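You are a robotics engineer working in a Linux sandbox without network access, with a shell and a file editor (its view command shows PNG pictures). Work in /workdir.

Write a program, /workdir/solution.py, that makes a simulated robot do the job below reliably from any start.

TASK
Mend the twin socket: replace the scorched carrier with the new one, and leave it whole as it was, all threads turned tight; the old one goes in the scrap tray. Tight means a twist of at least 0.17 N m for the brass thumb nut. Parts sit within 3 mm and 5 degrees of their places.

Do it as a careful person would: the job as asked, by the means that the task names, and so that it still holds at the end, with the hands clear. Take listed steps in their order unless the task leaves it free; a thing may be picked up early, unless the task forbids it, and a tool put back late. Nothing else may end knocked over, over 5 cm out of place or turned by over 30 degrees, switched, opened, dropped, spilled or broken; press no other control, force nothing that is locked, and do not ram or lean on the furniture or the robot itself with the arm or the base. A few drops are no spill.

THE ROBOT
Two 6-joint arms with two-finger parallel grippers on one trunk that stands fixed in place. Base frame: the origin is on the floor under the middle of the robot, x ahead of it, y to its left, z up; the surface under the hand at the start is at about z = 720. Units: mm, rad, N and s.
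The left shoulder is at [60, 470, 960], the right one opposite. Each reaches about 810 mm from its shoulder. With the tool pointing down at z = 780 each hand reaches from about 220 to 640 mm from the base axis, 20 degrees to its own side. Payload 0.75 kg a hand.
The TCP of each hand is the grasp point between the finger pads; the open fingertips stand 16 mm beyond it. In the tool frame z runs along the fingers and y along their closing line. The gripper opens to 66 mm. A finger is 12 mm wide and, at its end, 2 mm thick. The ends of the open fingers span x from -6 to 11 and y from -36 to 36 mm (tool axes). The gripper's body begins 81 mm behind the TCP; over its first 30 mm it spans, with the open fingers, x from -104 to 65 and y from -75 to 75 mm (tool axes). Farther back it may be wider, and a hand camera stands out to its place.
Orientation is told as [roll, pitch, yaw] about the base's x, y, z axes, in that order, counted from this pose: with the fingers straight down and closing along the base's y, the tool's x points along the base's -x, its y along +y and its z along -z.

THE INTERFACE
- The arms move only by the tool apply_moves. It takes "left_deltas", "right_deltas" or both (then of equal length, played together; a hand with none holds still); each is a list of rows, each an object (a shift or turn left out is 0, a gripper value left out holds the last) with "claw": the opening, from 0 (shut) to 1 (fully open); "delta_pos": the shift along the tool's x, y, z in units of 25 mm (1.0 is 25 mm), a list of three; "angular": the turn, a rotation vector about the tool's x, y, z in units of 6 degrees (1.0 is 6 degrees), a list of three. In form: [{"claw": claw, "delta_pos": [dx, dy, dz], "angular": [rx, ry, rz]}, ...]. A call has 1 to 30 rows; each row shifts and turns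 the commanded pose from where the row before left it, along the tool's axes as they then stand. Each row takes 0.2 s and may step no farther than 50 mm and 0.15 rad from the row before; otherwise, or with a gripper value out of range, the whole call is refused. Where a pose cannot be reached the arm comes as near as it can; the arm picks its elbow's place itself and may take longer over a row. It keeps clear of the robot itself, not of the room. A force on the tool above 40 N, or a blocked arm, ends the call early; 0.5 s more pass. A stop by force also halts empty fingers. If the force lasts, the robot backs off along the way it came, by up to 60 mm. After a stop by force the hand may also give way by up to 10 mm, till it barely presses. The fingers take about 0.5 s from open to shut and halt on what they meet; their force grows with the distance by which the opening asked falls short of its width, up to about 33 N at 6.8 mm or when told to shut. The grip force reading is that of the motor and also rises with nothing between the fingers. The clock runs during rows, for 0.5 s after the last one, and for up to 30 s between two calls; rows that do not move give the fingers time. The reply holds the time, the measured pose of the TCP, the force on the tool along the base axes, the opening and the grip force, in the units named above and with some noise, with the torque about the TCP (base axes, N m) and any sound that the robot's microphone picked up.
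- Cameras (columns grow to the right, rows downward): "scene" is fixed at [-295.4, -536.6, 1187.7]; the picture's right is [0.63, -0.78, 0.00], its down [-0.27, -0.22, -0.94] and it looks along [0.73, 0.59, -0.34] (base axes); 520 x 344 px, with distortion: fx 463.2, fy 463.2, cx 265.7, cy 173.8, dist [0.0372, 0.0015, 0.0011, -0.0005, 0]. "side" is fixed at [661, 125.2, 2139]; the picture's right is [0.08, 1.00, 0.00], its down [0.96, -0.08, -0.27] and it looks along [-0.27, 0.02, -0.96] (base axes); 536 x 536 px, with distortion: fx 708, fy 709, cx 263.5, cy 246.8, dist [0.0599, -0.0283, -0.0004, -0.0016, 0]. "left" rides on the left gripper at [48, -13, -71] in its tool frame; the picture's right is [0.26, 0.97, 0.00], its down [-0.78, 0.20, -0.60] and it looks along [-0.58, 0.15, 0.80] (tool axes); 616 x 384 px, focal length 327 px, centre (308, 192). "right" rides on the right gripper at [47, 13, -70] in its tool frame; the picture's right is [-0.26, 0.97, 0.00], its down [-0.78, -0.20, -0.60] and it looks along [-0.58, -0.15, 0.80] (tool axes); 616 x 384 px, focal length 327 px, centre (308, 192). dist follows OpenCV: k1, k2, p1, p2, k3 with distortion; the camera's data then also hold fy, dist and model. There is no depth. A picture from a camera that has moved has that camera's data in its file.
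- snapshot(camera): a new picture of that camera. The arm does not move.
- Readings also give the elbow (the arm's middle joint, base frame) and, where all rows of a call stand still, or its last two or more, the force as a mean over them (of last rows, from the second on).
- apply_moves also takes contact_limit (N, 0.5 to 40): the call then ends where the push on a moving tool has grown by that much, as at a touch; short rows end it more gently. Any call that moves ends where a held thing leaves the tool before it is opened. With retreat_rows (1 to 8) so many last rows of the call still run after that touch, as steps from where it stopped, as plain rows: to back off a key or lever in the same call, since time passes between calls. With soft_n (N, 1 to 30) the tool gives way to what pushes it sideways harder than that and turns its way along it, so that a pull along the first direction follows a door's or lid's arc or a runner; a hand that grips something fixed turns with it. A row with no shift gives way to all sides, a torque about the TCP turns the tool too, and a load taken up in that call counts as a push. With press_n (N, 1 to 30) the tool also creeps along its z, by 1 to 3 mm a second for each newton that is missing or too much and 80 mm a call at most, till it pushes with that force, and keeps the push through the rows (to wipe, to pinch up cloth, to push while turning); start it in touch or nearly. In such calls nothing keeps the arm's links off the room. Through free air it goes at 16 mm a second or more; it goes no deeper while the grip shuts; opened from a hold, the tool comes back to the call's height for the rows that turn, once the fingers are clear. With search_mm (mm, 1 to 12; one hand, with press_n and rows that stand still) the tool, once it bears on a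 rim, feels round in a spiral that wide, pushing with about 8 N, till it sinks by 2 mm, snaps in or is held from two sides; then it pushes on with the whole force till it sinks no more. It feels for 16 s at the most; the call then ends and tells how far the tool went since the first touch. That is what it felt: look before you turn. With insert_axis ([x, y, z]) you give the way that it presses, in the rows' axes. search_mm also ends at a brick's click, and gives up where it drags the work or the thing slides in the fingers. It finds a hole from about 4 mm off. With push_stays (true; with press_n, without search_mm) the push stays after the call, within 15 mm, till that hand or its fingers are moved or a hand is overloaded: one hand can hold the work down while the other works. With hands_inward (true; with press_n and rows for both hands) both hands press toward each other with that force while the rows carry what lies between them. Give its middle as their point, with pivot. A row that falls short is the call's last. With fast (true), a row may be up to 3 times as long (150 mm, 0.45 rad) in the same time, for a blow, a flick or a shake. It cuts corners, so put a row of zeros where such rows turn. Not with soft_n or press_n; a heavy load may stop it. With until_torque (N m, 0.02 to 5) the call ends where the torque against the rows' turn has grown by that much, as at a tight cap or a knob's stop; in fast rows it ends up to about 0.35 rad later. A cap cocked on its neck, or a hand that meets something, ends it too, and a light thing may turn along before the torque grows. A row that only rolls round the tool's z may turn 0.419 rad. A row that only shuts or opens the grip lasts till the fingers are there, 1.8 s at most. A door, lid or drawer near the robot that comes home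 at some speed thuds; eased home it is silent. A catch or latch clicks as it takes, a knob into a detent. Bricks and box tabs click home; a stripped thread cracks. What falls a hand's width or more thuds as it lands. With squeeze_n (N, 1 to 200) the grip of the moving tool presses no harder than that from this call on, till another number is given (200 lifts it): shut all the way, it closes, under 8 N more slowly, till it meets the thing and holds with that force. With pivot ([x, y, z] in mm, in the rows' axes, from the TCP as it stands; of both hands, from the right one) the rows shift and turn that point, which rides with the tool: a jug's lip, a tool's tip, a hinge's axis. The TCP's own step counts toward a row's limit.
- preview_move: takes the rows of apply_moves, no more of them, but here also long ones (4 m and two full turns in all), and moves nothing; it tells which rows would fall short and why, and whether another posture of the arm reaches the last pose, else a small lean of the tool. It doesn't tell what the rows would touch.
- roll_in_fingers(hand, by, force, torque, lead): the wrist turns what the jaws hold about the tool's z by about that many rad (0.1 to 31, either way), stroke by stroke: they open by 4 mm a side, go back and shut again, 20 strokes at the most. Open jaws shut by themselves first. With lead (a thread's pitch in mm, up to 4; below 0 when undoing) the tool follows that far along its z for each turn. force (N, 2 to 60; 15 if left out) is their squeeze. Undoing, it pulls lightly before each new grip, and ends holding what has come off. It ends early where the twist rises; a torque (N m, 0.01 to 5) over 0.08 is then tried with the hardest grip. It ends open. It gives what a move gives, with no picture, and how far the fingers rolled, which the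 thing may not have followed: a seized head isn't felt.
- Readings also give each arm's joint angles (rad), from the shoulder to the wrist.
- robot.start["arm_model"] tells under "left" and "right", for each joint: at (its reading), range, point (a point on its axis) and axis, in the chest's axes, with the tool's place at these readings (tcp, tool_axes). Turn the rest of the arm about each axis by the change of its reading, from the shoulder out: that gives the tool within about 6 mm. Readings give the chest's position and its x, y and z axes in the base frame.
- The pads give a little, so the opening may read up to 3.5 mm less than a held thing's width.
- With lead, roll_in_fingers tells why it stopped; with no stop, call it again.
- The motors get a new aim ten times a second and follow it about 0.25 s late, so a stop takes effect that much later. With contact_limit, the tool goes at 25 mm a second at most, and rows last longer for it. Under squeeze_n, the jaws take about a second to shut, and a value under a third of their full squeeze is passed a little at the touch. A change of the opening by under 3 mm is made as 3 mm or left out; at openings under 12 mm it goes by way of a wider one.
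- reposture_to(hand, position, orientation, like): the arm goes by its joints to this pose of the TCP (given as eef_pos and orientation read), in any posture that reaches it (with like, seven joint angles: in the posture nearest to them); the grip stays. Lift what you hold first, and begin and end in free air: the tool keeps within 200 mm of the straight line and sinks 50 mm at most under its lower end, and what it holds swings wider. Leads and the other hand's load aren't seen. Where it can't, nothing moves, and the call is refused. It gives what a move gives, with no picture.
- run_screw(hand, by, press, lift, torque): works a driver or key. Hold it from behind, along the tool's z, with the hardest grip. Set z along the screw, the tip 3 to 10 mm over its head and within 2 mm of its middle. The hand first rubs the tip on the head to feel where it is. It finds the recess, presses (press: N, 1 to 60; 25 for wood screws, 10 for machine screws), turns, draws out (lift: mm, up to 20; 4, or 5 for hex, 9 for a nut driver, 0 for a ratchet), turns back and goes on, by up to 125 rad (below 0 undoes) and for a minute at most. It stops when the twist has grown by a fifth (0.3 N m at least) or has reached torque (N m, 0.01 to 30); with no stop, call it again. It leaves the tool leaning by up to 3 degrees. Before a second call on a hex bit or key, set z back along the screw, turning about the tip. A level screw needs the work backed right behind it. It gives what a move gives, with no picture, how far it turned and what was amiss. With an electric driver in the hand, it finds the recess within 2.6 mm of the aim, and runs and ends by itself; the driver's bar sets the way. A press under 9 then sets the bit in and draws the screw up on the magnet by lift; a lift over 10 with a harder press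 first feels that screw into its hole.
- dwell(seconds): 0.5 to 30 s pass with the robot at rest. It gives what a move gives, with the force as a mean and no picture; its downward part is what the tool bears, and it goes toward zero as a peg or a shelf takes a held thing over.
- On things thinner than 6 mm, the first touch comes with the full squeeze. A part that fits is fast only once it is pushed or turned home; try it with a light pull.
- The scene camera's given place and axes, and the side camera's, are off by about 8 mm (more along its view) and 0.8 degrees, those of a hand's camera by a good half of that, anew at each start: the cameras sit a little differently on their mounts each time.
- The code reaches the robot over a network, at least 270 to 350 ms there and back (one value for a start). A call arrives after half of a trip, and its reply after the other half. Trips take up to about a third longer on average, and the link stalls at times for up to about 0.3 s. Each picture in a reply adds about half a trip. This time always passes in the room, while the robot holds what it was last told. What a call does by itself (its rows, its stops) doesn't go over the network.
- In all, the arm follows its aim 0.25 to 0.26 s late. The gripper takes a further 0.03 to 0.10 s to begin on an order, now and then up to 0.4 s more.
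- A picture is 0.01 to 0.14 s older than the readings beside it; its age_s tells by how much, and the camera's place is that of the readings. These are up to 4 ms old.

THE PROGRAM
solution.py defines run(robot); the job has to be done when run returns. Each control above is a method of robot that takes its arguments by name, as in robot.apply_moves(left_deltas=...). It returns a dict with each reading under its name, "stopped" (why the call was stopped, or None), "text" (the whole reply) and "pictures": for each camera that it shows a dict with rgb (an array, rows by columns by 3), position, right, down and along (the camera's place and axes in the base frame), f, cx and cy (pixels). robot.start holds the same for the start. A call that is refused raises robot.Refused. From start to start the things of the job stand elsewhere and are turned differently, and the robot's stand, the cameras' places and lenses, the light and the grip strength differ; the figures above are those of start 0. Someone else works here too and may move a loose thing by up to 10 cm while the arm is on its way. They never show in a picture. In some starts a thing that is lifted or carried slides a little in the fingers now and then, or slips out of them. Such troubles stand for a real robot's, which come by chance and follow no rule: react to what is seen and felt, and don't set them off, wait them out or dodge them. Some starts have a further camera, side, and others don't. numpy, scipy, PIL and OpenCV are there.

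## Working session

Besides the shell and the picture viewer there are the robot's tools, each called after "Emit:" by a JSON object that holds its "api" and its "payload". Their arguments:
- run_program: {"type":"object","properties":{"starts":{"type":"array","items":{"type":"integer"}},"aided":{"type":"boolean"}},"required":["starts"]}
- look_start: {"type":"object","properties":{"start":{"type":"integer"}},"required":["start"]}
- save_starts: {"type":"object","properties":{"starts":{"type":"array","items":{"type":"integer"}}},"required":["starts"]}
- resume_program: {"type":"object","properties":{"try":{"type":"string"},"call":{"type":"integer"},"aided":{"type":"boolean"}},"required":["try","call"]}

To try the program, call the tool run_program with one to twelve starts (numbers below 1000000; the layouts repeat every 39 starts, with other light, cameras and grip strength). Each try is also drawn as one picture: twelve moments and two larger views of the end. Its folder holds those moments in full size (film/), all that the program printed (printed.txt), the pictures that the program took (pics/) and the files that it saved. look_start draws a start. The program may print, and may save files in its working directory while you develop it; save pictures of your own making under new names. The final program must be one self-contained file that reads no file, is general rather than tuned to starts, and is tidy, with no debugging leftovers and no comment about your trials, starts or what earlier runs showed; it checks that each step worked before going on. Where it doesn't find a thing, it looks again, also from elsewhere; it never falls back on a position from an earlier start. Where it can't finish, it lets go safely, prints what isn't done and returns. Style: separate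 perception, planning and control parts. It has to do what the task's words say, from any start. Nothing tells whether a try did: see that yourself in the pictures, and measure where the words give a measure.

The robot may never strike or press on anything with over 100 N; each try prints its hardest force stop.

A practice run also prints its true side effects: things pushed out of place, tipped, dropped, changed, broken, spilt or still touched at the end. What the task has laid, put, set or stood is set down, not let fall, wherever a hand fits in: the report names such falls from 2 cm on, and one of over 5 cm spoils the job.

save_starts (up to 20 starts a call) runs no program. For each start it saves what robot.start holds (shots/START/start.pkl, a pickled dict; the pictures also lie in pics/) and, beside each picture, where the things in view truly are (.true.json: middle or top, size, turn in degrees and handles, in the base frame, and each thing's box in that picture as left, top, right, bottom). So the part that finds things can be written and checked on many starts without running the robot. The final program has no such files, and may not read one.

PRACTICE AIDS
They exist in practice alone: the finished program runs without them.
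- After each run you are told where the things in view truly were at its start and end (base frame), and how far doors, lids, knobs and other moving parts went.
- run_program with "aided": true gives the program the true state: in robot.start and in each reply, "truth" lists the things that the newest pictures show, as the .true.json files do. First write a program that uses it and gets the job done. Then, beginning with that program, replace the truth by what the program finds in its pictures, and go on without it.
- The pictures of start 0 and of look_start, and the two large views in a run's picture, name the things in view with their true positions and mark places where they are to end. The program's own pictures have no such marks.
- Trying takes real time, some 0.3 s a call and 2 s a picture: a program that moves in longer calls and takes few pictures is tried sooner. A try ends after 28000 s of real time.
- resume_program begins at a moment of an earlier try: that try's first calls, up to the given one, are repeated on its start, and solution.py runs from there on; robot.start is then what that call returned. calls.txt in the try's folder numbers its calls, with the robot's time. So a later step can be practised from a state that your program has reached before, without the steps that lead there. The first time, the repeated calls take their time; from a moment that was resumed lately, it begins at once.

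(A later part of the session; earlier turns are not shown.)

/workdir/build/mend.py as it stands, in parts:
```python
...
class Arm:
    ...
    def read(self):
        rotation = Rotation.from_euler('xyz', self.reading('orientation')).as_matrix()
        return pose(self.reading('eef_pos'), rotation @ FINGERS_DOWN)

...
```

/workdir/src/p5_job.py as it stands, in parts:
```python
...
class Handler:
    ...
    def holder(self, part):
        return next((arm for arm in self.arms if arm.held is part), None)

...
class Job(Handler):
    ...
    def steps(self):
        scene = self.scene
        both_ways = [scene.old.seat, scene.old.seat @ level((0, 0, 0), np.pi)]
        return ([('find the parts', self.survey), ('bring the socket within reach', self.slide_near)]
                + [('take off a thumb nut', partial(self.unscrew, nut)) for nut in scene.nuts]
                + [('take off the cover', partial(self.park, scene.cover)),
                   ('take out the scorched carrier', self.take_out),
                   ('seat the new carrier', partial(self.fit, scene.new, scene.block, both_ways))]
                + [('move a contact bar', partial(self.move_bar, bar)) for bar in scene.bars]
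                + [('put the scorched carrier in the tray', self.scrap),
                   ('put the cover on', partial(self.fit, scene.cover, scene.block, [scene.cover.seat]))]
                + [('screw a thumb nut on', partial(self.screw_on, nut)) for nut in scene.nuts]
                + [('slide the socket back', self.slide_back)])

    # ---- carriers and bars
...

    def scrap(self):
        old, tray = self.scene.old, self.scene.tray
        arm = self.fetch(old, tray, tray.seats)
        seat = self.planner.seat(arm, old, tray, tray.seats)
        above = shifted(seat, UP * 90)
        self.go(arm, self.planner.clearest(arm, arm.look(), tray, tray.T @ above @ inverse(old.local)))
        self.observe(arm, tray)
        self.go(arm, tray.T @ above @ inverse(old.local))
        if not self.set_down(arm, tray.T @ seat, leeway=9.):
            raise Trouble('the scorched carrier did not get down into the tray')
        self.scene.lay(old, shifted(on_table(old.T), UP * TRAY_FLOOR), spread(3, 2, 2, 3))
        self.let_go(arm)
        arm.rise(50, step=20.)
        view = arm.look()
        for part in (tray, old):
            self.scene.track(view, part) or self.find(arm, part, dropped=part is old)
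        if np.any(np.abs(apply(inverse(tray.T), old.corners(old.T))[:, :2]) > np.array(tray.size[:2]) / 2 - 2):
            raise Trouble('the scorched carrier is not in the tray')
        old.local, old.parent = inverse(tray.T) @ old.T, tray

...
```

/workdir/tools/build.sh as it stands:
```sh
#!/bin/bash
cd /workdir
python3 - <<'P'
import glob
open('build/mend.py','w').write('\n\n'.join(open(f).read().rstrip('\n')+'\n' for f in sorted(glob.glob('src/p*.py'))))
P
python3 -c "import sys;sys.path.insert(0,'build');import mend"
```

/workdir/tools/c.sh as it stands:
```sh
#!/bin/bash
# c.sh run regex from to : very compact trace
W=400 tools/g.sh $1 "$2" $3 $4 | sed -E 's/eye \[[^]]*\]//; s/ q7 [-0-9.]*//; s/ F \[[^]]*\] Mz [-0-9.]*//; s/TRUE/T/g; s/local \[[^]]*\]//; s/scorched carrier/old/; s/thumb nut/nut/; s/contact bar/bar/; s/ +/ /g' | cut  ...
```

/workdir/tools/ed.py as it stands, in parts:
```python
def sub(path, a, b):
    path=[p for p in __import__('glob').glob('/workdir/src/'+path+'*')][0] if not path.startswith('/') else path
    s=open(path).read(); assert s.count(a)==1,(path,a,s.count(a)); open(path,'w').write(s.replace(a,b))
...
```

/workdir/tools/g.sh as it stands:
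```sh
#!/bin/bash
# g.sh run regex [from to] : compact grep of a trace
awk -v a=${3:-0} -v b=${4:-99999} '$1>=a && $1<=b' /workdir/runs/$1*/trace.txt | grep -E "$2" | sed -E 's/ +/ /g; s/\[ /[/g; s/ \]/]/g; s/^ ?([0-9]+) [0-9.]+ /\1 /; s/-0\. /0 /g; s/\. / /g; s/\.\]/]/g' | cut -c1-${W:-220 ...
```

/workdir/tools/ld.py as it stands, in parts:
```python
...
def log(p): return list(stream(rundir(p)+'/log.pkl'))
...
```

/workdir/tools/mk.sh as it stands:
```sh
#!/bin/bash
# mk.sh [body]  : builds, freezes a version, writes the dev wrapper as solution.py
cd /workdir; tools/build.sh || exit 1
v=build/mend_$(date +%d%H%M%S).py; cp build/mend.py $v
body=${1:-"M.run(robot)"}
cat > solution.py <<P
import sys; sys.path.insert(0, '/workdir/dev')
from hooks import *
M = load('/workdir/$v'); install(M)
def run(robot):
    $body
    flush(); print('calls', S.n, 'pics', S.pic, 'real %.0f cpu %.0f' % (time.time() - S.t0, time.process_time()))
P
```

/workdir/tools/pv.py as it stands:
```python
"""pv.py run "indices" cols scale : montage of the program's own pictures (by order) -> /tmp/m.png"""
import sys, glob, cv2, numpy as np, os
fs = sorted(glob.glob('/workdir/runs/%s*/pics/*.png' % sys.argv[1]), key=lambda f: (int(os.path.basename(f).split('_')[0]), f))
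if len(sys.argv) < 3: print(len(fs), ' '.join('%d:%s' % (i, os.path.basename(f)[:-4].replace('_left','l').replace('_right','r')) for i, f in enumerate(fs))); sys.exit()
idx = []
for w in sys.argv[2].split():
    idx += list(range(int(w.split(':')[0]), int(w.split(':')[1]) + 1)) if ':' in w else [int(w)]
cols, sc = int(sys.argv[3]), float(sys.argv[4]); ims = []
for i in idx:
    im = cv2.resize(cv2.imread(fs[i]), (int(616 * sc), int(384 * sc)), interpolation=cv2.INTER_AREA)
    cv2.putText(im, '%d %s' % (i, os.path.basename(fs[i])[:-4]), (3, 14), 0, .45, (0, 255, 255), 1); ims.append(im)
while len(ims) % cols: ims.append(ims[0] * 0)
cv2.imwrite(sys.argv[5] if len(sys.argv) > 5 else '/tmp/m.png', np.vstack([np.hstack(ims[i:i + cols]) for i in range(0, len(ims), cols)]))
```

Emit:
{"api": "run_program", "payload": {"starts": [259,260,261,262,264,265,266,267,268,269,270,271], "aided": false}}

```text
start 259: the program ran to its end; ended at 572 s after 308 calls; force stops 0; side effects: none; picture: runs/057_start259/film.png
truly, at the start (base frame, mm): socket block middle [431.0, 138.0, 757.0], turned -92.0 degrees; new carrier middle [259.0, 449.0, 734.0], turned 120.0 degrees; socket cover middle [431.0, 138.0, 760.0], turned -92.0 degrees; contact bar middle [421.0, 138.0, 758.0], turned -92.0 degrees; contact bar middle [440.0, 138.0, 758.0], turned -92.0 degrees; brass thumb nut middle [432.0, 198.0, 786.0], turned -92.0 degrees; brass thumb nut middle [429.0, 78.0, 786.0], turned -92.0 degrees; scrap tray top [320.0, -102.0, 724.0], turned -123.0 degrees; scrap tray middle [320.0, -102.0, 734.0], turned -123.0 degrees; leaflet middle [530.0, 520.0, 853.0], turned -84.0 degrees; clothes peg middle [310.0, 130.0, 725.0], turned -85.0 degrees; spares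 board middle [223.0, 485.0, 723.0], turned -83.0 degrees; cream plug of the power strip middle [585.0, 65.0, 743.0], turned -139.0 degrees; tool drawer middle [303.0, -106.0, 606.0], slid to 0.0 (shut 0.0, open 260.0); tape drawer middle [303.0, 431.0, 606.0], slid to 0.0 (shut 0.0, open 260.0)
truly, at the end (base frame, mm): socket block middle [434.0, 128.0, 757.0], turned -92.0 degrees; new carrier middle [259.0, 449.0, 734.0], turned 120.0 degrees; socket cover middle [371.0, 256.0, 755.0], turned -136.0 degrees; contact bar middle [424.0, 128.0, 758.0], turned -92.0 degrees; contact bar middle [443.0, 127.0, 758.0], turned -92.0 degrees; brass thumb nut middle [352.0, 303.0, 726.0], turned 94.0 degrees; brass thumb nut middle [313.0, 225.0, 726.0], turned 137.0 degrees; scorched carrier middle [434.0, 128.0, 748.0], turned -92.0 degrees; scrap tray top [320.0, -102.0, 724.0], turned -123.0 degrees; spares board middle [223.0, 485.0, 723.0], turned -83.0 degrees; leaflet middle [530.0, 520.0, 853.0], turned -84.0 degrees; tape drawer middle [303.0, 431.0, 606.0], slid to 0.0 (shut 0.0, open 260.0); clothes peg middle [310.0, 130.0, 725.0], turned -85.0 degrees; scrap tray middle [320.0, -102.0, 734.0], turned -123.0 degrees
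truly, parts that move: tool drawer slides from 0 (shut) to 260 (open) mm: 0 at the start, 0 to 0 on the way, 0 at the end; tape drawer slides from 0 (shut) to 260 (open) mm: 0 at the start, 0 to 0 on the way, 0 at the end
Trying again: stopped in row 11 (left hand): the held thing left the tool; the commanded pose is now the measured one.
Cannot take off the cover: the cover was not found. Not done: take off the cover; take out the scorched carrier; seat the new carrier; move a contact bar; move a contact bar; put the scorched carrier in the tray; put the cover on; screw a thumb nut on; screw a thumb nut on; slide the socket back

start 260: the program ran to its end; ended at 1451 s after 781 calls; force stops 0; side effects: none; picture: runs/057_start260/film.png
truly, at the start (base frame, mm): socket block middle [274.0, 192.0, 757.0], turned -82.0 degrees; new carrier middle [312.0, 462.0, 734.0], turned 111.0 degrees; socket cover middle [274.0, 192.0, 760.0], turned -82.0 degrees; brass thumb nut middle [266.0, 252.0, 786.0], turned -82.0 degrees; brass thumb nut middle [282.0, 133.0, 786.0], turned -82.0 degrees; scrap tray top [339.0, -147.0, 724.0], turned -113.0 degrees; leaflet middle [554.0, 362.0, 853.0], turned -97.0 degrees; spares board middle [346.0, 404.0, 723.0], turned -66.0 degrees; clothes peg middle [310.0, 30.0, 725.0], turned -85.0 degrees; scrap tray middle [339.0, -147.0, 734.0], turned -113.0 degrees; cream plug of the power strip middle [585.0, -35.0, 743.0], turned -139.0 degrees; tape drawer middle [303.0, 331.0, 606.0], slid to 0.0 (shut 0.0, open 260.0)
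truly, at the end (base frame, mm): socket block middle [282.0, 176.0, 757.0], turned -84.0 degrees; new carrier middle [282.0, 176.0, 748.0], turned 95.0 degrees; socket cover middle [282.0, 177.0, 760.0], turned -85.0 degrees; contact bar middle [273.0, 174.0, 758.0], turned -85.0 degrees; contact bar middle [291.0, 176.0, 758.0], turned -85.0 degrees; brass thumb nut middle [276.0, 236.0, 786.0], turned 145.0 degrees; brass thumb nut middle [288.0, 116.0, 786.0], turned 179.0 degrees; scorched carrier middle [340.0, -147.0, 732.0], turned 46.0 degrees; scrap tray top [339.0, -147.0, 724.0], turned -113.0 degrees; spares board middle [346.0, 404.0, 723.0], turned -67.0 degrees; leaflet middle [554.0, 362.0, 853.0], turned -97.0 degrees; scrap tray middle [339.0, -147.0, 734.0], turned -113.0 degrees; tape drawer middle [303.0, 331.0, 606.0], slid to 0.0 (shut 0.0, open 260.0); tool drawer middle [303.0, -206.0, 606.0], slid to 0.0 (shut 0.0, open 260.0)
truly, parts that move: tape drawer slides from 0 (shut) to 260 (open) mm: 0 at the start, 0 to 0 on the way, 0 at the end; tool drawer slides from 0 (shut) to 260 (open) mm: 0 at the start, 0 to 0 on the way, 0 at the end
Trying again: the new carrier is not right in its seat.

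start 261: the program ran to its end; ended at 1443 s after 771 calls; force stops 0; side effects: none; picture: runs/057_start261/film.png
truly, at the start (base frame, mm): socket block middle [462.0, 76.0, 757.0], turned -78.0 degrees; new carrier middle [351.0, 389.0, 733.0], turned -51.0 degrees; socket cover middle [462.0, 76.0, 760.0], turned -78.0 degrees; contact bar middle [453.0, 74.0, 758.0], turned -78.0 degrees; brass thumb nut middle [450.0, 135.0, 786.0], turned -78.0 degrees; brass thumb nut middle [475.0, 18.0, 786.0], turned -78.0 degrees; scrap tray top [351.0, -178.0, 724.0], turned -79.0 degrees; scrap tray middle [351.0, -178.0, 734.0], turned -79.0 degrees; clothes peg middle [360.0, 30.0, 725.0], turned -85.0 degrees; spares board middle [408.0, 412.0, 723.0], turned -89.0 degrees; cream plug of the power strip middle [635.0, -35.0, 743.0], turned -139.0 degrees; leaflet middle [670.0, 424.0, 853.0], turned -86.0 degrees
truly, at the end (base frame, mm): socket block middle [461.0, 75.0, 757.0], turned -77.0 degrees; new carrier middle [460.0, 75.0, 748.0], turned 103.0 degrees; socket cover middle [460.0, 75.0, 760.0], turned -77.0 degrees; contact bar middle [451.0, 72.0, 758.0], turned -77.0 degrees; contact bar middle [469.0, 76.0, 758.0], turned -77.0 degrees; brass thumb nut middle [447.0, 133.0, 786.0], turned 115.0 degrees; brass thumb nut middle [474.0, 16.0, 786.0], turned 104.0 degrees; scorched carrier middle [353.0, -176.0, 732.0], turned -99.0 degrees; scrap tray top [351.0, -178.0, 724.0], turned -79.0 degrees; spares board middle [408.0, 412.0, 723.0], turned -89.0 degrees; scrap tray middle [351.0, -178.0, 734.0], turned -79.0 degrees; leaflet middle [670.0, 424.0, 853.0], turned -86.0 degrees
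truly, parts that move: tool drawer slides from 0 (shut) to 260 (open) mm: 0 at the start, 0 to 0 on the way, 0 at the end; tape drawer slides from 0 (shut) to 260 (open) mm: 0 at the start, 0 to 0 on the way, 0 at the end

start 262: the program ran to its end; ended at 1550 s after 880 calls; force stops 0; side effects: none; picture: runs/057_start262/film.png
truly, at the start (base frame, mm): socket block middle [382.0, 238.0, 757.0], turned -94.0 degrees; new carrier middle [342.0, 425.0, 732.0], turned 37.0 degrees; socket cover middle [382.0, 238.0, 760.0], turned -94.0 degrees; contact bar middle [372.0, 239.0, 758.0], turned -94.0 degrees; contact bar middle [391.0, 237.0, 758.0], turned -94.0 degrees; brass thumb nut middle [386.0, 298.0, 786.0], turned -94.0 degrees; brass thumb nut middle [378.0, 178.0, 786.0], turned -94.0 degrees; scrap tray top [390.0, -70.0, 724.0], turned -100.0 degrees; clothes peg middle [360.0, 80.0, 725.0], turned -85.0 degrees; scrap tray middle [390.0, -70.0, 734.0], turned -100.0 degrees; spares board middle [296.0, 481.0, 723.0], turned -116.0 degrees; leaflet middle [609.0, 408.0, 853.0], turned -101.0 degrees; cream plug of the power strip middle [635.0, 15.0, 743.0], turned -139.0 degrees; tape drawer middle [353.0, 381.0, 606.0], slid to 0.0 (shut 0.0, open 260.0)
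truly, at the end (base frame, mm): socket block middle [383.0, 237.0, 757.0], turned -96.0 degrees; new carrier middle [383.0, 237.0, 748.0], turned -95.0 degrees; socket cover middle [383.0, 238.0, 760.0], turned -96.0 degrees; contact bar middle [392.0, 237.0, 758.0], turned -95.0 degrees; brass thumb nut middle [389.0, 297.0, 786.0], turned 93.0 degrees; brass thumb nut middle [377.0, 178.0, 786.0], turned 81.0 degrees; scorched carrier middle [391.0, -66.0, 732.0], turned -119.0 degrees; scrap tray top [390.0, -70.0, 724.0], turned -100.0 degrees; spares board middle [296.0, 481.0, 723.0], turned -116.0 degrees; leaflet middle [609.0, 408.0, 853.0], turned -101.0 degrees; tape drawer middle [353.0, 381.0, 606.0], slid to 0.0 (shut 0.0, open 260.0)
truly, parts that move: tape drawer slides from 0 (shut) to 260 (open) mm: 0 at the start, 0 to 0 on the way, 0 at the end; tool drawer slides from 0 (shut) to 260 (open) mm: 0 at the start, 0 to 0 on the way, 0 at the end
Trying again: the contact bar is not right in its seat.
Trying again: the contact bar is not right in its seat.

start 264: the program ran to its end; ended at 1445 s after 806 calls; force stops 0; side effects: none; picture: runs/057_start264/film.png
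truly, at the start (base frame, mm): socket block middle [533.0, 247.0, 757.0], turned -110.0 degrees; new carrier middle [429.0, 461.0, 734.0], turned -41.0 degrees; socket cover middle [533.0, 247.0, 760.0], turned -110.0 degrees; brass thumb nut middle [553.0, 303.0, 786.0], turned -110.0 degrees; brass thumb nut middle [512.0, 190.0, 786.0], turned -110.0 degrees; scrap tray top [427.0, -129.0, 724.0], turned -62.0 degrees; clothes peg middle [410.0, 80.0, 725.0], turned -85.0 degrees; scrap tray middle [427.0, -129.0, 734.0], turned -62.0 degrees; spares board middle [411.0, 483.0, 723.0], turned -113.0 degrees; tape drawer middle [403.0, 381.0, 606.0], slid to 0.0 (shut 0.0, open 260.0); tool drawer middle [403.0, -156.0, 606.0], slid to 0.0 (shut 0.0, open 260.0); leaflet middle [771.0, 399.0, 853.0], turned -86.0 degrees
truly, at the end (base frame, mm): socket block middle [537.0, 247.0, 757.0], turned -111.0 degrees; new carrier middle [537.0, 247.0, 748.0], turned 69.0 degrees; socket cover middle [537.0, 248.0, 760.0], turned -111.0 degrees; contact bar middle [527.0, 250.0, 758.0], turned -111.0 degrees; contact bar middle [545.0, 243.0, 758.0], turned -111.0 degrees; brass thumb nut middle [558.0, 303.0, 786.0], turned 80.0 degrees; brass thumb nut middle [515.0, 191.0, 786.0], turned -113.0 degrees; scorched carrier middle [428.0, -127.0, 732.0], turned 98.0 degrees; scrap tray top [427.0, -129.0, 724.0], turned -62.0 degrees; spares board middle [411.0, 483.0, 723.0], turned -113.0 degrees; tape drawer middle [403.0, 381.0, 606.0], slid to 0.0 (shut 0.0, open 260.0); scrap tray middle [427.0, -129.0, 734.0], turned -62.0 degrees
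truly, parts that move: tape drawer slides from 0 (shut) to 260 (open) mm: 0 at the start, 0 to 0 on the way, 0 at the end; tool drawer slides from 0 (shut) to 260 (open) mm: 0 at the start, 0 to 0 on the way, 0 at the end
Trying again: the new carrier is not right in its seat.

start 265: the program ran to its end; ended at 1419 s after 788 calls; force stops 0; side effects: none; picture: runs/057_start265/film.png
truly, at the start (base frame, mm): socket block middle [460.0, 261.0, 757.0], turned -98.0 degrees; new carrier middle [310.0, 515.0, 732.0], turned 150.0 degrees; socket cover middle [460.0, 261.0, 760.0], turned -98.0 degrees; contact bar middle [450.0, 262.0, 758.0], turned -98.0 degrees; contact bar middle [469.0, 260.0, 758.0], turned -98.0 degrees; brass thumb nut middle [468.0, 321.0, 786.0], turned -98.0 degrees; brass thumb nut middle [452.0, 202.0, 786.0], turned -98.0 degrees; scrap tray top [364.0, -91.0, 724.0], turned -71.0 degrees; clothes peg middle [310.0, 80.0, 725.0], turned -85.0 degrees; scrap tray middle [364.0, -91.0, 734.0], turned -71.0 degrees; leaflet middle [640.0, 490.0, 853.0], turned -90.0 degrees; spares board middle [264.0, 460.0, 723.0], turned -55.0 degrees; cream plug of the power strip middle [585.0, 15.0, 743.0], turned -139.0 degrees; tool drawer middle [303.0, -156.0, 606.0], slid to 0.0 (shut 0.0, open 260.0); tape drawer middle [303.0, 381.0, 606.0], slid to 0.0 (shut 0.0, open 260.0)
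truly, at the end (base frame, mm): socket block middle [459.0, 262.0, 757.0], turned -96.0 degrees; new carrier middle [458.0, 262.0, 748.0], turned 84.0 degrees; socket cover middle [459.0, 262.0, 760.0], turned -96.0 degrees; contact bar middle [448.0, 262.0, 758.0], turned -96.0 degrees; contact bar middle [467.0, 261.0, 758.0], turned -96.0 degrees; brass thumb nut middle [465.0, 322.0, 786.0], turned -136.0 degrees; brass thumb nut middle [453.0, 202.0, 786.0], turned -175.0 degrees; scorched carrier middle [361.0, -96.0, 732.0], turned -90.0 degrees; scrap tray top [364.0, -91.0, 724.0], turned -71.0 degrees; spares board middle [264.0, 460.0, 723.0], turned -55.0 degrees; tape drawer middle [303.0, 381.0, 606.0], slid to 0.0 (shut 0.0, open 260.0); leaflet middle [640.0, 490.0, 853.0], turned -90.0 degrees; scrap tray middle [364.0, -91.0, 734.0], turned -71.0 degrees; clothes peg middle [310.0, 80.0, 725.0], turned -85.0 degrees
truly, parts that move: tool drawer slides from 0 (shut) to 260 (open) mm: 0 at the start, 0 to 0 on the way, 0 at the end; tape drawer slides from 0 (shut) to 260 (open) mm: 0 at the start, 0 to 0 on the way, 0 at the end
Trying again: the scorched carrier did not get down into the tray.

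start 266: the program ran to its end; ended at 1468 s after 823 calls; force stops 0; side effects: none; picture: runs/057_start266/film.png
truly, at the start (base frame, mm): socket block middle [521.0, 158.0, 757.0], turned -85.0 degrees; new carrier middle [367.0, 326.0, 732.0], turned -59.0 degrees; socket cover middle [521.0, 158.0, 760.0], turned -85.0 degrees; brass thumb nut middle [516.0, 218.0, 786.0], turned -85.0 degrees; brass thumb nut middle [526.0, 98.0, 786.0], turned -85.0 degrees; scrap tray top [385.0, -153.0, 724.0], turned -95.0 degrees; scrap tray middle [385.0, -153.0, 734.0], turned -95.0 degrees; clothes peg middle [410.0, 30.0, 725.0], turned -85.0 degrees; spares board middle [396.0, 417.0, 723.0], turned -79.0 degrees
truly, at the end (base frame, mm): socket block middle [494.0, 178.0, 757.0], turned -83.0 degrees; new carrier middle [494.0, 178.0, 748.0], turned -83.0 degrees; socket cover middle [325.0, 4.0, 740.0], turned -83.0 degrees; contact bar middle [485.0, 176.0, 758.0], turned 97.0 degrees; contact bar middle [503.0, 180.0, 758.0], turned -83.0 degrees; brass thumb nut middle [352.0, 212.0, 726.0], turned 129.0 degrees; brass thumb nut middle [349.0, 117.0, 726.0], turned -150.0 degrees; scorched carrier middle [378.0, 273.0, 728.0], turned -173.0 degrees; scrap tray top [385.0, -153.0, 724.0], turned -95.0 degrees; spares board middle [396.0, 417.0, 723.0], turned -79.0 degrees; scrap tray middle [385.0, -153.0, 734.0], turned -95.0 degrees; tape drawer middle [403.0, 331.0, 606.0], slid to 0.0 (shut 0.0, open 260.0); leaflet middle [730.0, 428.0, 853.0], turned -90.0 degrees
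truly, parts that move: tape drawer slides from 0 (shut) to 260 (open) mm: 0 at the start, 0 to 0 on the way, 0 at the end; tool drawer slides from 0 (shut) to 260 (open) mm: 0 at the start, 0 to 0 on the way, 0 at the end
Trying again: the new carrier was not where it had been.
Trying again: stopped in row 7 (left hand): the held thing left the tool; the commanded pose is now the measured one.
Trying again: the contact bar has slipped out.
Trying again: the contact bar was not where it had been.
Trying again: the contact bar was not where it had been.
Trying again: the fingers did not get round the contact bar.
Trying again: the socket has moved.
Trying again: the scorched carrier has moved.
Cannot put the scorched carrier in the tray: no hand can bring the scorched carrier to the scrap tray. Not done: put the scorched carrier in the tray; put the cover on; screw a thumb nut on; screw a thumb nut on; slide the socket back

start 267: the program ran to its end; ended at 1527 s after 864 calls; force stops 0; side effects: none; picture: runs/057_start267/film.png
truly, at the start (base frame, mm): socket block middle [571.0, 165.0, 757.0], turned -92.0 degrees; new carrier middle [355.0, 330.0, 734.0], turned 56.0 degrees; socket cover middle [571.0, 165.0, 760.0], turned -92.0 degrees; brass thumb nut middle [573.0, 225.0, 786.0], turned -92.0 degrees; brass thumb nut middle [569.0, 105.0, 786.0], turned -92.0 degrees; scrap tray top [417.0, -149.0, 724.0], turned -121.0 degrees; scrap tray middle [417.0, -149.0, 734.0], turned -121.0 degrees; clothes peg middle [410.0, 30.0, 725.0], turned -85.0 degrees; spares board middle [361.0, 393.0, 723.0], turned -105.0 degrees; tape drawer middle [403.0, 331.0, 606.0], slid to 0.0 (shut 0.0, open 260.0); tool drawer middle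 [403.0, -206.0, 606.0], slid to 0.0 (shut 0.0, open 260.0); cream plug of the power strip middle [685.0, -35.0, 743.0], turned -139.0 degrees; leaflet middle [746.0, 430.0, 853.0], turned -91.0 degrees
truly, at the end (base frame, mm): socket block middle [575.0, 165.0, 757.0], turned -89.0 degrees; new carrier middle [575.0, 165.0, 748.0], turned 90.0 degrees; socket cover middle [575.0, 166.0, 760.0], turned -89.0 degrees; contact bar middle [566.0, 164.0, 758.0], turned -90.0 degrees; contact bar middle [585.0, 164.0, 758.0], turned -90.0 degrees; brass thumb nut middle [575.0, 225.0, 786.0], turned 47.0 degrees; brass thumb nut middle [576.0, 105.0, 786.0], turned -41.0 degrees; scorched carrier middle [423.0, -149.0, 732.0], turned -31.0 degrees; scrap tray top [417.0, -148.0, 724.0], turned -121.0 degrees; spares board middle [361.0, 393.0, 723.0], turned -105.0 degrees; scrap tray middle [417.0, -148.0, 734.0], turned -121.0 degrees; tape drawer middle [403.0, 331.0, 606.0], slid to 0.0 (shut 0.0, open 260.0)
truly, parts that move: tape drawer slides from 0 (shut) to 260 (open) mm: 0 at the start, 0 to 0 on the way, 0 at the end; tool drawer slides from 0 (shut) to 260 (open) mm: 0 at the start, 0 to 0 on the way, 0 at the end
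Trying again: the thumb nut has shifted in the fingers.

start 268: the program ran to its end; ended at 1441 s after 803 calls; force stops 0; side effects: none; picture: runs/057_start268/film.png
truly, at the start (base frame, mm): socket block middle [439.0, 158.0, 757.0], turned -98.0 degrees; new carrier middle [296.0, 253.0, 733.0], turned -19.0 degrees; socket cover middle [439.0, 158.0, 760.0], turned -98.0 degrees; contact bar middle [430.0, 160.0, 758.0], turned -98.0 degrees; contact bar middle [449.0, 157.0, 758.0], turned -98.0 degrees; brass thumb nut middle [448.0, 218.0, 786.0], turned -98.0 degrees; brass thumb nut middle [431.0, 99.0, 786.0], turned -98.0 degrees; scrap tray top [367.0, -189.0, 724.0], turned -60.0 degrees; clothes peg middle [310.0, -20.0, 725.0], turned -85.0 degrees; scrap tray middle [367.0, -189.0, 734.0], turned -60.0 degrees; spares board middle [267.0, 323.0, 723.0], turned -74.0 degrees; cream plug of the power strip middle [585.0, -85.0, 743.0], turned -139.0 degrees; tape drawer middle [303.0, 281.0, 606.0], slid to 0.0 (shut 0.0, open 260.0)
truly, at the end (base frame, mm): socket block middle [443.0, 142.0, 757.0], turned -100.0 degrees; new carrier middle [443.0, 142.0, 748.0], turned -101.0 degrees; socket cover middle [443.0, 142.0, 760.0], turned -100.0 degrees; contact bar middle [433.0, 143.0, 758.0], turned -101.0 degrees; contact bar middle [452.0, 139.0, 758.0], turned -101.0 degrees; brass thumb nut middle [454.0, 201.0, 786.0], turned -10.0 degrees; brass thumb nut middle [433.0, 82.0, 786.0], turned -177.0 degrees; scorched carrier middle [373.0, -190.0, 732.0], turned 30.0 degrees; scrap tray top [367.0, -189.0, 724.0], turned -60.0 degrees; spares board middle [267.0, 323.0, 723.0], turned -74.0 degrees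; scrap tray middle [367.0, -189.0, 734.0], turned -60.0 degrees
truly, parts that move: tape drawer slides from 0 (shut) to 260 (open) mm: 0 at the start, 0 to 0 on the way, 0 at the end
Trying again: the cover has moved.

start 269: the program ran to its end; ended at 1514 s after 805 calls; force stops 0; side effects: none; picture: runs/057_start269/film.png
truly, at the start (base frame, mm): socket block middle [570.0, 274.0, 757.0], turned -101.0 degrees; new carrier middle [392.0, 524.0, 734.0], turned 62.0 degrees; socket cover middle [570.0, 274.0, 760.0], turned -101.0 degrees; brass thumb nut middle [581.0, 333.0, 786.0], turned -101.0 degrees; brass thumb nut middle [559.0, 215.0, 786.0], turned -101.0 degrees; scrap tray top [476.0, -120.0, 724.0], turned -110.0 degrees; spares board middle [422.0, 480.0, 723.0], turned -67.0 degrees; scrap tray middle [476.0, -120.0, 734.0], turned -110.0 degrees; clothes peg middle [460.0, 130.0, 725.0], turned -85.0 degrees
truly, at the end (base frame, mm): socket block middle [570.0, 270.0, 757.0], turned -105.0 degrees; new carrier middle [569.0, 270.0, 748.0], turned 74.0 degrees; socket cover middle [570.0, 270.0, 760.0], turned -105.0 degrees; contact bar middle [560.0, 273.0, 758.0], turned -106.0 degrees; contact bar middle [578.0, 267.0, 758.0], turned -106.0 degrees; brass thumb nut middle [586.0, 328.0, 786.0], turned 131.0 degrees; brass thumb nut middle [554.0, 212.0, 786.0], turned 168.0 degrees; scorched carrier middle [477.0, -114.0, 732.0], turned 161.0 degrees; scrap tray top [476.0, -120.0, 724.0], turned -110.0 degrees; spares board middle [422.0, 479.0, 723.0], turned -67.0 degrees; tape drawer middle [453.0, 431.0, 606.0], slid to 0.0 (shut 0.0, open 260.0); clothes peg middle [460.0, 130.0, 725.0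], turned -85.0 degrees
truly, parts that move: tape drawer slides from 0 (shut) to 260 (open) mm: 0 at the start, 0 to 0 on the way, 0 at the end; tool drawer slides from 0 (shut) to 260 (open) mm: 0 at the start, 0 to 0 on the way, 0 at the end

start 270: the program ran to its end; ended at 1612 s after 908 calls; force stops 0; side effects: none; picture: runs/057_start270/film.png
truly, at the start (base frame, mm): socket block middle [477.0, 68.0, 757.0], turned -116.0 degrees; new carrier middle [385.0, 335.0, 733.0], turned -11.0 degrees; socket cover middle [477.0, 68.0, 760.0], turned -116.0 degrees; brass thumb nut middle [504.0, 122.0, 786.0], turned -116.0 degrees; brass thumb nut middle [451.0, 14.0, 786.0], turned -116.0 degrees; scrap tray top [272.0, -134.0, 724.0], turned -88.0 degrees; scrap tray middle [272.0, -134.0, 734.0], turned -88.0 degrees; clothes peg middle [360.0, 30.0, 725.0], turned -85.0 degrees; spares board middle [314.0, 322.0, 723.0], turned -114.0 degrees; cream plug of the power strip middle [635.0, -35.0, 743.0], turned -139.0 degrees; tool drawer middle [353.0, -206.0, 606.0], slid to 0.0 (shut 0.0, open 260.0)
truly, at the end (base frame, mm): socket block middle [474.0, 75.0, 757.0], turned -115.0 degrees; new carrier middle [474.0, 74.0, 748.0], turned 65.0 degrees; socket cover middle [474.0, 75.0, 760.0], turned -115.0 degrees; contact bar middle [466.0, 79.0, 758.0], turned -115.0 degrees; contact bar middle [483.0, 71.0, 758.0], turned -114.0 degrees; brass thumb nut middle [499.0, 129.0, 786.0], turned 64.0 degrees; brass thumb nut middle [449.0, 20.0, 786.0], turned -161.0 degrees; scorched carrier middle [272.0, -131.0, 732.0], turned -178.0 degrees; scrap tray top [272.0, -134.0, 724.0], turned -88.0 degrees; spares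 board middle [314.0, 322.0, 723.0], turned -114.0 degrees; scrap tray middle [272.0, -134.0, 734.0], turned -88.0 degrees; leaflet middle [637.0, 427.0, 853.0], turned -86.0 degrees
truly, parts that move: tool drawer slides from 0 (shut) to 260 (open) mm: 0 at the start, 0 to 0 on the way, 0 at the end; tape drawer slides from 0 (shut) to 260 (open) mm: 0 at the start, 0 to 0 on the way, 0 at the end
Trying again: the fingers did not get round the cover.

start 271: the program ran to its end; ended at 1389 s after 782 calls; force stops 0; side effects: none; picture: runs/057_start271/film.png
truly, at the start (base frame, mm): socket block middle [525.0, 159.0, 757.0], turned -96.0 degrees; new carrier middle [404.0, 404.0, 734.0], turned -19.0 degrees; socket cover middle [525.0, 159.0, 760.0], turned -96.0 degrees; contact bar middle [515.0, 160.0, 758.0], turned -96.0 degrees; brass thumb nut middle [531.0, 219.0, 786.0], turned -96.0 degrees; brass thumb nut middle [518.0, 100.0, 786.0], turned -96.0 degrees; scrap tray top [432.0, -112.0, 724.0], turned -110.0 degrees; spares board middle [415.0, 346.0, 723.0], turned -96.0 degrees; clothes peg middle [410.0, 80.0, 725.0], turned -85.0 degrees; scrap tray middle [432.0, -112.0, 734.0], turned -110.0 degrees; leaflet middle [767.0, 409.0, 853.0], turned -85.0 degrees; tape drawer middle [403.0, 381.0, 606.0], slid to 0.0 (shut 0.0, open 260.0)
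truly, at the end (base frame, mm): socket block middle [521.0, 165.0, 757.0], turned -97.0 degrees; new carrier middle [522.0, 165.0, 748.0], turned 83.0 degrees; socket cover middle [521.0, 165.0, 760.0], turned -98.0 degrees; contact bar middle [512.0, 167.0, 758.0], turned -97.0 degrees; contact bar middle [531.0, 164.0, 758.0], turned -97.0 degrees; brass thumb nut middle [529.0, 224.0, 786.0], turned -133.0 degrees; brass thumb nut middle [514.0, 105.0, 786.0], turned 140.0 degrees; scorched carrier middle [427.0, -120.0, 732.0], turned -129.0 degrees; scrap tray top [432.0, -112.0, 724.0], turned -110.0 degrees; spares board middle [415.0, 346.0, 723.0], turned -96.0 degrees; tape drawer middle [403.0, 381.0, 606.0], slid to 0.0 (shut 0.0, open 260.0); scrap tray middle [432.0, -112.0, 734.0], turned -110.0 degrees
truly, parts that move: tape drawer slides from 0 (shut) to 260 (open) mm: 0 at the start, 0 to 0 on the way, 0 at the end; tool drawer slides from 0 (shut) to 260 (open) mm: 0 at the start, 0 to 0 on the way, 0 at the end
```

```bash
cd /workdir; python3 tools/pv.py 057_start259 | tail -c 330; python3 tools/pv.py 057_start266 | tail -c 260; python3 - <<'E'
import cv2, numpy as np
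a=cv2.imread('runs/057_start259/film.png');b=cv2.imread('runs/057_start266/film.png')
cv2.imwrite('/tmp/m.png',np.hstack([a[600:,:640],b[600:,:640]]))
E
```

```text
l 21:143l 22:148l 23:152l 24:209l 25:225l 26:229l 27:240l 28:246l 29:250l 30:262l 31:269l 32:271l 33:273l 34:276l 35:279l 36:282l 37:284l 38:287l 39:289l 40:291l 41:295l 42:298r 43:301r 44:303r 45:305r 46:309l 47:312l 48:314l 49:316l 50:320r 51:322r 52:324r 53:328r 54:332l 55:334l 56:336l 57:339l 58:342r 59:346r 60:348r 61:350r
01:717l 102:720l 103:728l 104:733l 105:739l 106:742l 107:751l 108:755l 109:764l 110:771l 111:774l 112:782l 113:786l 114:795l 115:800l 116:803l 117:813l 118:818l 119:827l 120:831l 121:834l 122:842l 123:846l 124:855l 125:859l 126:862l 127:868l 128:874l 129:882l
```

View /tmp/m.png

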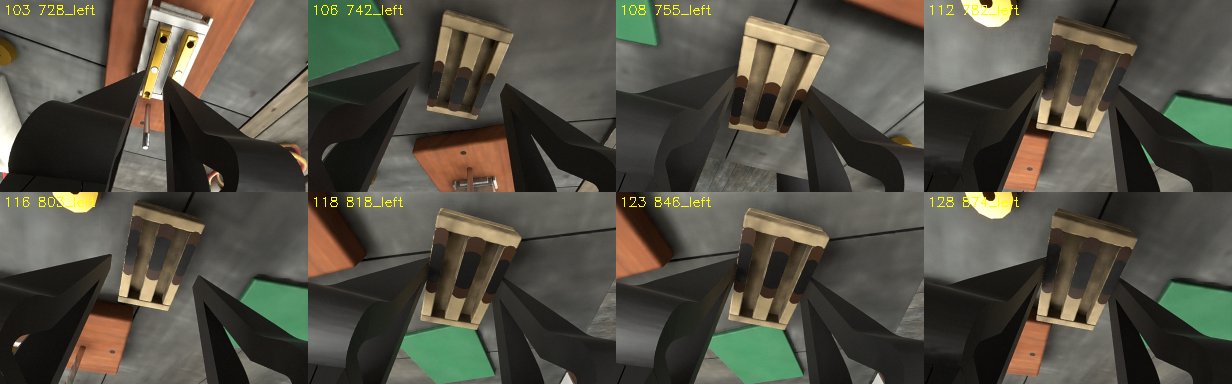

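```bash
cd /workdir && python3 tools/pv.py 057_start266 "103 106 108 112 116 118 123 128" 4 0.5 /tmp/m.png; grep -n "class Trouble\|class DeadEnd" -A2 src/*.py | cut -c1-150; python3 - <<'E'
exec(open('tools/ed.py').read())
sub('p5', """                + [('put the scorched carrier in the tray', self.scrap),
                   ('put the cover on',""", """                + [('clear the scorched carrier away', self.scrap_early),
                   ('put the cover on',""")
sub('p5', """                + [('slide the socket back', self.slide_back)])
""", """                + [('put the scorched carrier in the tray', self.scrap), ('slide the socket back', self.slide_back)])
""")
sub('p5', """    def scrap(self):
        old, tray = self.scene.old, self.scene.tray
""", """    def scrap_early(self):
        \"\"\"While the cover and the nuts lie about, there may be no room to change hands; the carrier then waits.\"\"\"
        try:
            self.scrap()
        except DeadEnd as reason:
            if self.holder(self.scene.old):
                raise
            print(f'Left till the socket is closed: {reason}.')

    def scrap(self):
        old, tray = self.scene.old, self.scene.tray
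        if old.parent is tray:
            return
""")
E
tools/mk.sh; grep -n "def steps" -A16 src/p5_job.py | cut -c1-135
```

```text
src/p0_geometry.py:101:class Trouble(Exception):
src/p0_geometry.py-102-    """A step did not work, but may when tried again."""
src/p0_geometry.py-103-
--
src/p0_geometry.py:105:class DeadEnd(Exception):
src/p0_geometry.py-106-    """The job cannot go on."""
src/p0_geometry.py-107-
376:    def steps(self):
377-        scene = self.scene
378-        both_ways = [scene.old.seat, scene.old.seat @ level((0, 0, 0), np.pi)]
379-        return ([('find the parts', self.survey), ('bring the socket within reach', self.slide_near)]
380-                + [('take off a thumb nut', partial(self.unscrew, nut)) for nut in scene.nuts]
381-                + [('take off the cover', partial(self.park, scene.cover)),
382-                   ('take out the scorched carrier', self.take_out),
383-                   ('seat the new carrier', partial(self.fit, scene.new, scene.block, both_ways))]
384-                + [('move a contact bar', partial(self.move_bar, bar)) for bar in scene.bars]
385-                + [('clear the scorched carrier away', self.scrap_early),
386-                   ('put the cover on', partial(self.fit, scene.cover, scene.block, [scene.cover.seat]))]
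387-                + [('screw a thumb nut on', partial(self.screw_on, nut)) for nut in scene.nuts]
388-                + [('put the scorched carrier in the tray', self.scrap), ('slide the socket back', self.slide_back)])
389-
390-    # ---- carriers and bars
391-
392-    def take_out(self):
```

View /tmp/m.png

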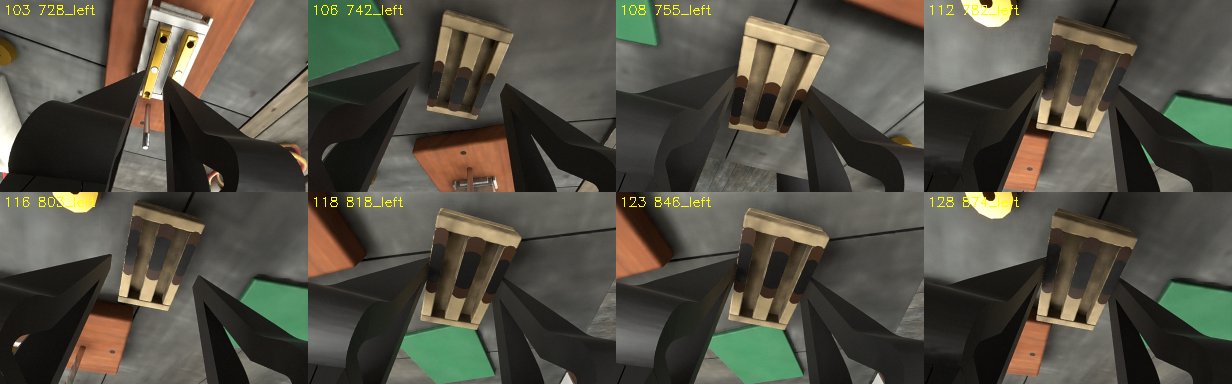

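Emit:
{"api": "run_program", "payload": {"starts": [266,305,344], "aided": true}}

```text
start 266: the program ran to its end; ended at 1533 s after 873 calls; force stops 0; side effects: none; picture: runs/058_start266/film.png
truly, at the start (base frame, mm): socket block middle [521.0, 158.0, 757.0], turned -85.0 degrees; new carrier middle [367.0, 326.0, 732.0], turned -59.0 degrees; socket cover middle [521.0, 158.0, 760.0], turned -85.0 degrees; brass thumb nut middle [516.0, 218.0, 786.0], turned -85.0 degrees; brass thumb nut middle [526.0, 98.0, 786.0], turned -85.0 degrees; scrap tray top [385.0, -153.0, 724.0], turned -95.0 degrees; scrap tray middle [385.0, -153.0, 734.0], turned -95.0 degrees; clothes peg middle [410.0, 30.0, 725.0], turned -85.0 degrees; spares board middle [396.0, 417.0, 723.0], turned -79.0 degrees
truly, at the end (base frame, mm): socket block middle [525.0, 159.0, 757.0], turned -83.0 degrees; new carrier middle [525.0, 159.0, 748.0], turned 97.0 degrees; socket cover middle [525.0, 160.0, 760.0], turned -83.0 degrees; contact bar middle [515.0, 157.0, 758.0], turned -82.0 degrees; contact bar middle [534.0, 160.0, 758.0], turned -83.0 degrees; brass thumb nut middle [517.0, 219.0, 786.0], turned 78.0 degrees; brass thumb nut middle [533.0, 100.0, 786.0], turned -83.0 degrees; scorched carrier middle [389.0, -152.0, 732.0], turned 105.0 degrees; scrap tray top [385.0, -153.0, 724.0], turned -95.0 degrees; spares board middle [396.0, 417.0, 723.0], turned -79.0 degrees; scrap tray middle [385.0, -153.0, 734.0], turned -95.0 degrees; tape drawer middle [403.0, 331.0, 606.0], slid to 0.0 (shut 0.0, open 260.0)
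truly, parts that move: tape drawer slides from 0 (shut) to 260 (open) mm: 0 at the start, 0 to 0 on the way, 0 at the end; tool drawer slides from 0 (shut) to 260 (open) mm: 0 at the start, 0 to 0 on the way, 0 at the end
Trying again: the thumb nut was not where it had been.
calls 873 pics 102 real 1405 cpu 57

start 305: the program ran to its end; ended at 1792 s after 1020 calls; force stops 0; side effects: none; picture: runs/058_start305/film.png
truly, at the start (base frame, mm): socket block middle [521.0, 158.0, 757.0], turned -85.0 degrees; new carrier middle [367.0, 326.0, 732.0], turned -59.0 degrees; socket cover middle [521.0, 158.0, 760.0], turned -85.0 degrees; brass thumb nut middle [516.0, 218.0, 786.0], turned -85.0 degrees; brass thumb nut middle [526.0, 98.0, 786.0], turned -85.0 degrees; scrap tray top [385.0, -153.0, 724.0], turned -95.0 degrees; scrap tray middle [385.0, -153.0, 734.0], turned -95.0 degrees; clothes peg middle [410.0, 30.0, 725.0], turned -85.0 degrees; spares board middle [396.0, 417.0, 723.0], turned -79.0 degrees; cream plug of the power strip middle [685.0, -35.0, 743.0], turned -139.0 degrees
truly, at the end (base frame, mm): socket block middle [522.0, 162.0, 757.0], turned -82.0 degrees; new carrier middle [522.0, 161.0, 748.0], turned -82.0 degrees; socket cover middle [523.0, 163.0, 760.0], turned -82.0 degrees; contact bar middle [512.0, 159.0, 758.0], turned -82.0 degrees; contact bar middle [531.0, 162.0, 758.0], turned -82.0 degrees; brass thumb nut middle [514.0, 221.0, 786.0], turned 110.0 degrees; brass thumb nut middle [530.0, 102.0, 786.0], turned -143.0 degrees; scorched carrier middle [386.0, -153.0, 732.0], turned 176.0 degrees; scrap tray top [385.0, -153.0, 724.0], turned -95.0 degrees; spares board middle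 [396.0, 417.0, 723.0], turned -79.0 degrees; scrap tray middle [385.0, -153.0, 734.0], turned -95.0 degrees; tape drawer middle [403.0, 331.0, 606.0], slid to 0.0 (shut 0.0, open 260.0)
truly, parts that move: tape drawer slides from 0 (shut) to 260 (open) mm: 0 at the start, 0 to 0 on the way, 0 at the end; tool drawer slides from 0 (shut) to 260 (open) mm: 0 at the start, 0 to 0 on the way, 0 at the end
Trying again: the fingers did not get round the thumb nut.
Trying again: something is in the way of the scorched carrier.
Trying again: the fingers did not get round the scorched carrier.
calls 1020 pics 120 real 1600 cpu 62

start 344: the program ran to its end; ended at 1790 s after 1001 calls; force stops 0; side effects: none; picture: runs/058_start344/film.png
truly, at the start (base frame, mm): socket block middle [521.0, 158.0, 757.0], turned -85.0 degrees; new carrier middle [367.0, 326.0, 732.0], turned -59.0 degrees; socket cover middle [521.0, 158.0, 760.0], turned -85.0 degrees; brass thumb nut middle [516.0, 218.0, 786.0], turned -85.0 degrees; brass thumb nut middle [526.0, 98.0, 786.0], turned -85.0 degrees; scrap tray top [385.0, -153.0, 724.0], turned -95.0 degrees; scrap tray middle [385.0, -153.0, 734.0], turned -95.0 degrees; spares board middle [396.0, 417.0, 723.0], turned -79.0 degrees; clothes peg middle [410.0, 30.0, 725.0], turned -85.0 degrees; tape drawer middle [403.0, 331.0, 606.0], slid to 0.0 (shut 0.0, open 260.0); leaflet middle [730.0, 428.0, 853.0], turned -90.0 degrees
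truly, at the end (base frame, mm): socket block middle [524.0, 161.0, 757.0], turned -82.0 degrees; new carrier middle [524.0, 162.0, 748.0], turned -82.0 degrees; socket cover middle [524.0, 162.0, 760.0], turned -83.0 degrees; contact bar middle [513.0, 161.0, 758.0], turned -82.0 degrees; contact bar middle [532.0, 163.0, 758.0], turned -82.0 degrees; brass thumb nut middle [516.0, 221.0, 786.0], turned 112.0 degrees; brass thumb nut middle [532.0, 102.0, 786.0], turned 53.0 degrees; scorched carrier middle [387.0, -151.0, 732.0], turned -5.0 degrees; scrap tray top [385.0, -153.0, 724.0], turned -95.0 degrees; spares board middle [397.0, 417.0, 723.0], turned -79.0 degrees; scrap tray middle [385.0, -153.0, 734.0], turned -95.0 degrees; tape drawer middle [403.0, 331.0, 606.0], slid to 0.0 (shut 0.0, open 260.0)
truly, parts that move: tape drawer slides from 0 (shut) to 260 (open) mm: 0 at the start, 0 to 0 on the way, 0 at the end; tool drawer slides from 0 (shut) to 260 (open) mm: 0 at the start, 0 to 0 on the way, 0 at the end
Trying again: stopped in row 6 (left hand): the held thing left the tool; the commanded pose is now the measured one.
Trying again: the scorched carrier has slipped out.
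Trying again: something is in the way of the scorched carrier.
Trying again: stopped in row 7 (left hand): the held thing left the tool; the commanded pose is now the measured one.
Trying again: the cover has slipped out.
calls 1001 pics 113 real 1614 cpu 61
```

```bash
cd /workdir && python3 - <<'E'
exec(open('tools/ld.py').read())
L=log('058_start344')
for n,c,k,r in L:
    if r.get('stopped') and 'left the tool' in r['stopped']:
        print(n,[ (m, q.get('left_gripper_width')) for m,_,_,q in L if n-1<=m<=n+1])
E
W=120 tools/c.sh 058_start344 "STEP|TROUBLE" 280 520 | head -8; W=120 tools/c.sh 058_start305 "STEP" 400 1100 | head -4; tools/mk.sh "M.Job.scrap_early = lambda self: None; resume(M, robot, '058_start305/ck09')"
```

```text
421 [(420, 41.6), (421, 34.1), (422, 34.1)]
532 [(531, None), (532, 9.9), (533, 0.0)]
296 === STEP 6 call 296 real 481 cpu 25
333 === STEP 7 call 333 real 534 cpu 28
370 === STEP 8 call 370 real 581 cpu 30
403 === STEP 9 call 403 real 626 cpu 33
422 !!! TROUBLE stopped in row 6 (left hand): the held thing left the tool; the commanded pose is now the measured one
426 !!! TROUBLE the old has slipped out
454 !!! TROUBLE something is in the way of the old
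506 === STEP 10 call 506 real 773 cpu 41
411 === STEP 8 call 411 real 644 cpu 33
443 === STEP 9 call 443 real 685 cpu 36
633 === STEP 10 call 633 real 941 cpu 48
682 === STEP 11 call 682 real 1023 cpu 50
```

Emit:
{"api": "resume_program", "payload": {"try": "058_start305", "call": 443, "aided": true}}

```text
start 305: the program ran to its end; ended at 1558 s after 442 calls; force stops 0; side effects: none; picture: runs/059_start305/film.png
truly, at the start (base frame, mm): socket block middle [521.0, 158.0, 757.0], turned -85.0 degrees; new carrier middle [367.0, 326.0, 732.0], turned -59.0 degrees; socket cover middle [521.0, 158.0, 760.0], turned -85.0 degrees; brass thumb nut middle [516.0, 218.0, 786.0], turned -85.0 degrees; brass thumb nut middle [526.0, 98.0, 786.0], turned -85.0 degrees; scrap tray top [385.0, -153.0, 724.0], turned -95.0 degrees; scrap tray middle [385.0, -153.0, 734.0], turned -95.0 degrees; clothes peg middle [410.0, 30.0, 725.0], turned -85.0 degrees; spares board middle [396.0, 417.0, 723.0], turned -79.0 degrees; cream plug of the power strip middle [685.0, -35.0, 743.0], turned -139.0 degrees
truly, at the end (base frame, mm): socket block middle [526.0, 164.0, 757.0], turned -82.0 degrees; new carrier middle [525.0, 164.0, 748.0], turned -83.0 degrees; socket cover middle [526.0, 165.0, 760.0], turned -83.0 degrees; contact bar middle [515.0, 163.0, 758.0], turned -83.0 degrees; contact bar middle [534.0, 165.0, 758.0], turned -83.0 degrees; brass thumb nut middle [518.0, 224.0, 786.0], turned 55.0 degrees; brass thumb nut middle [534.0, 105.0, 786.0], turned -116.0 degrees; scorched carrier middle [387.0, -152.0, 732.0], turned 66.0 degrees; scrap tray top [385.0, -153.0, 724.0], turned -95.0 degrees; spares board middle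 [396.0, 417.0, 723.0], turned -79.0 degrees; scrap tray middle [385.0, -153.0, 734.0], turned -95.0 degrees; tape drawer middle [403.0, 331.0, 606.0], slid to 0.0 (shut 0.0, open 260.0)
truly, parts that move: tape drawer slides from 0 (shut) to 260 (open) mm: 0 at the start, 0 to 0 on the way, 0 at the end; tool drawer slides from 0 (shut) to 260 (open) mm: 0 at the start, 0 to 0 on the way, 0 at the end
calls 885 pics 102 real 1429 cpu 19
```

```bash
cd /workdir && tools/build.sh && cp build/mend.py solution.py && cp solution.py /tmp/mend_060.py && python3 -c "import ast;ast.parse(open('solution.py').read())" && diff /tmp/mend_057.py solution.py | wc -l; grep -c "hooks\|truth" solution.py
```

```text
21
0
```

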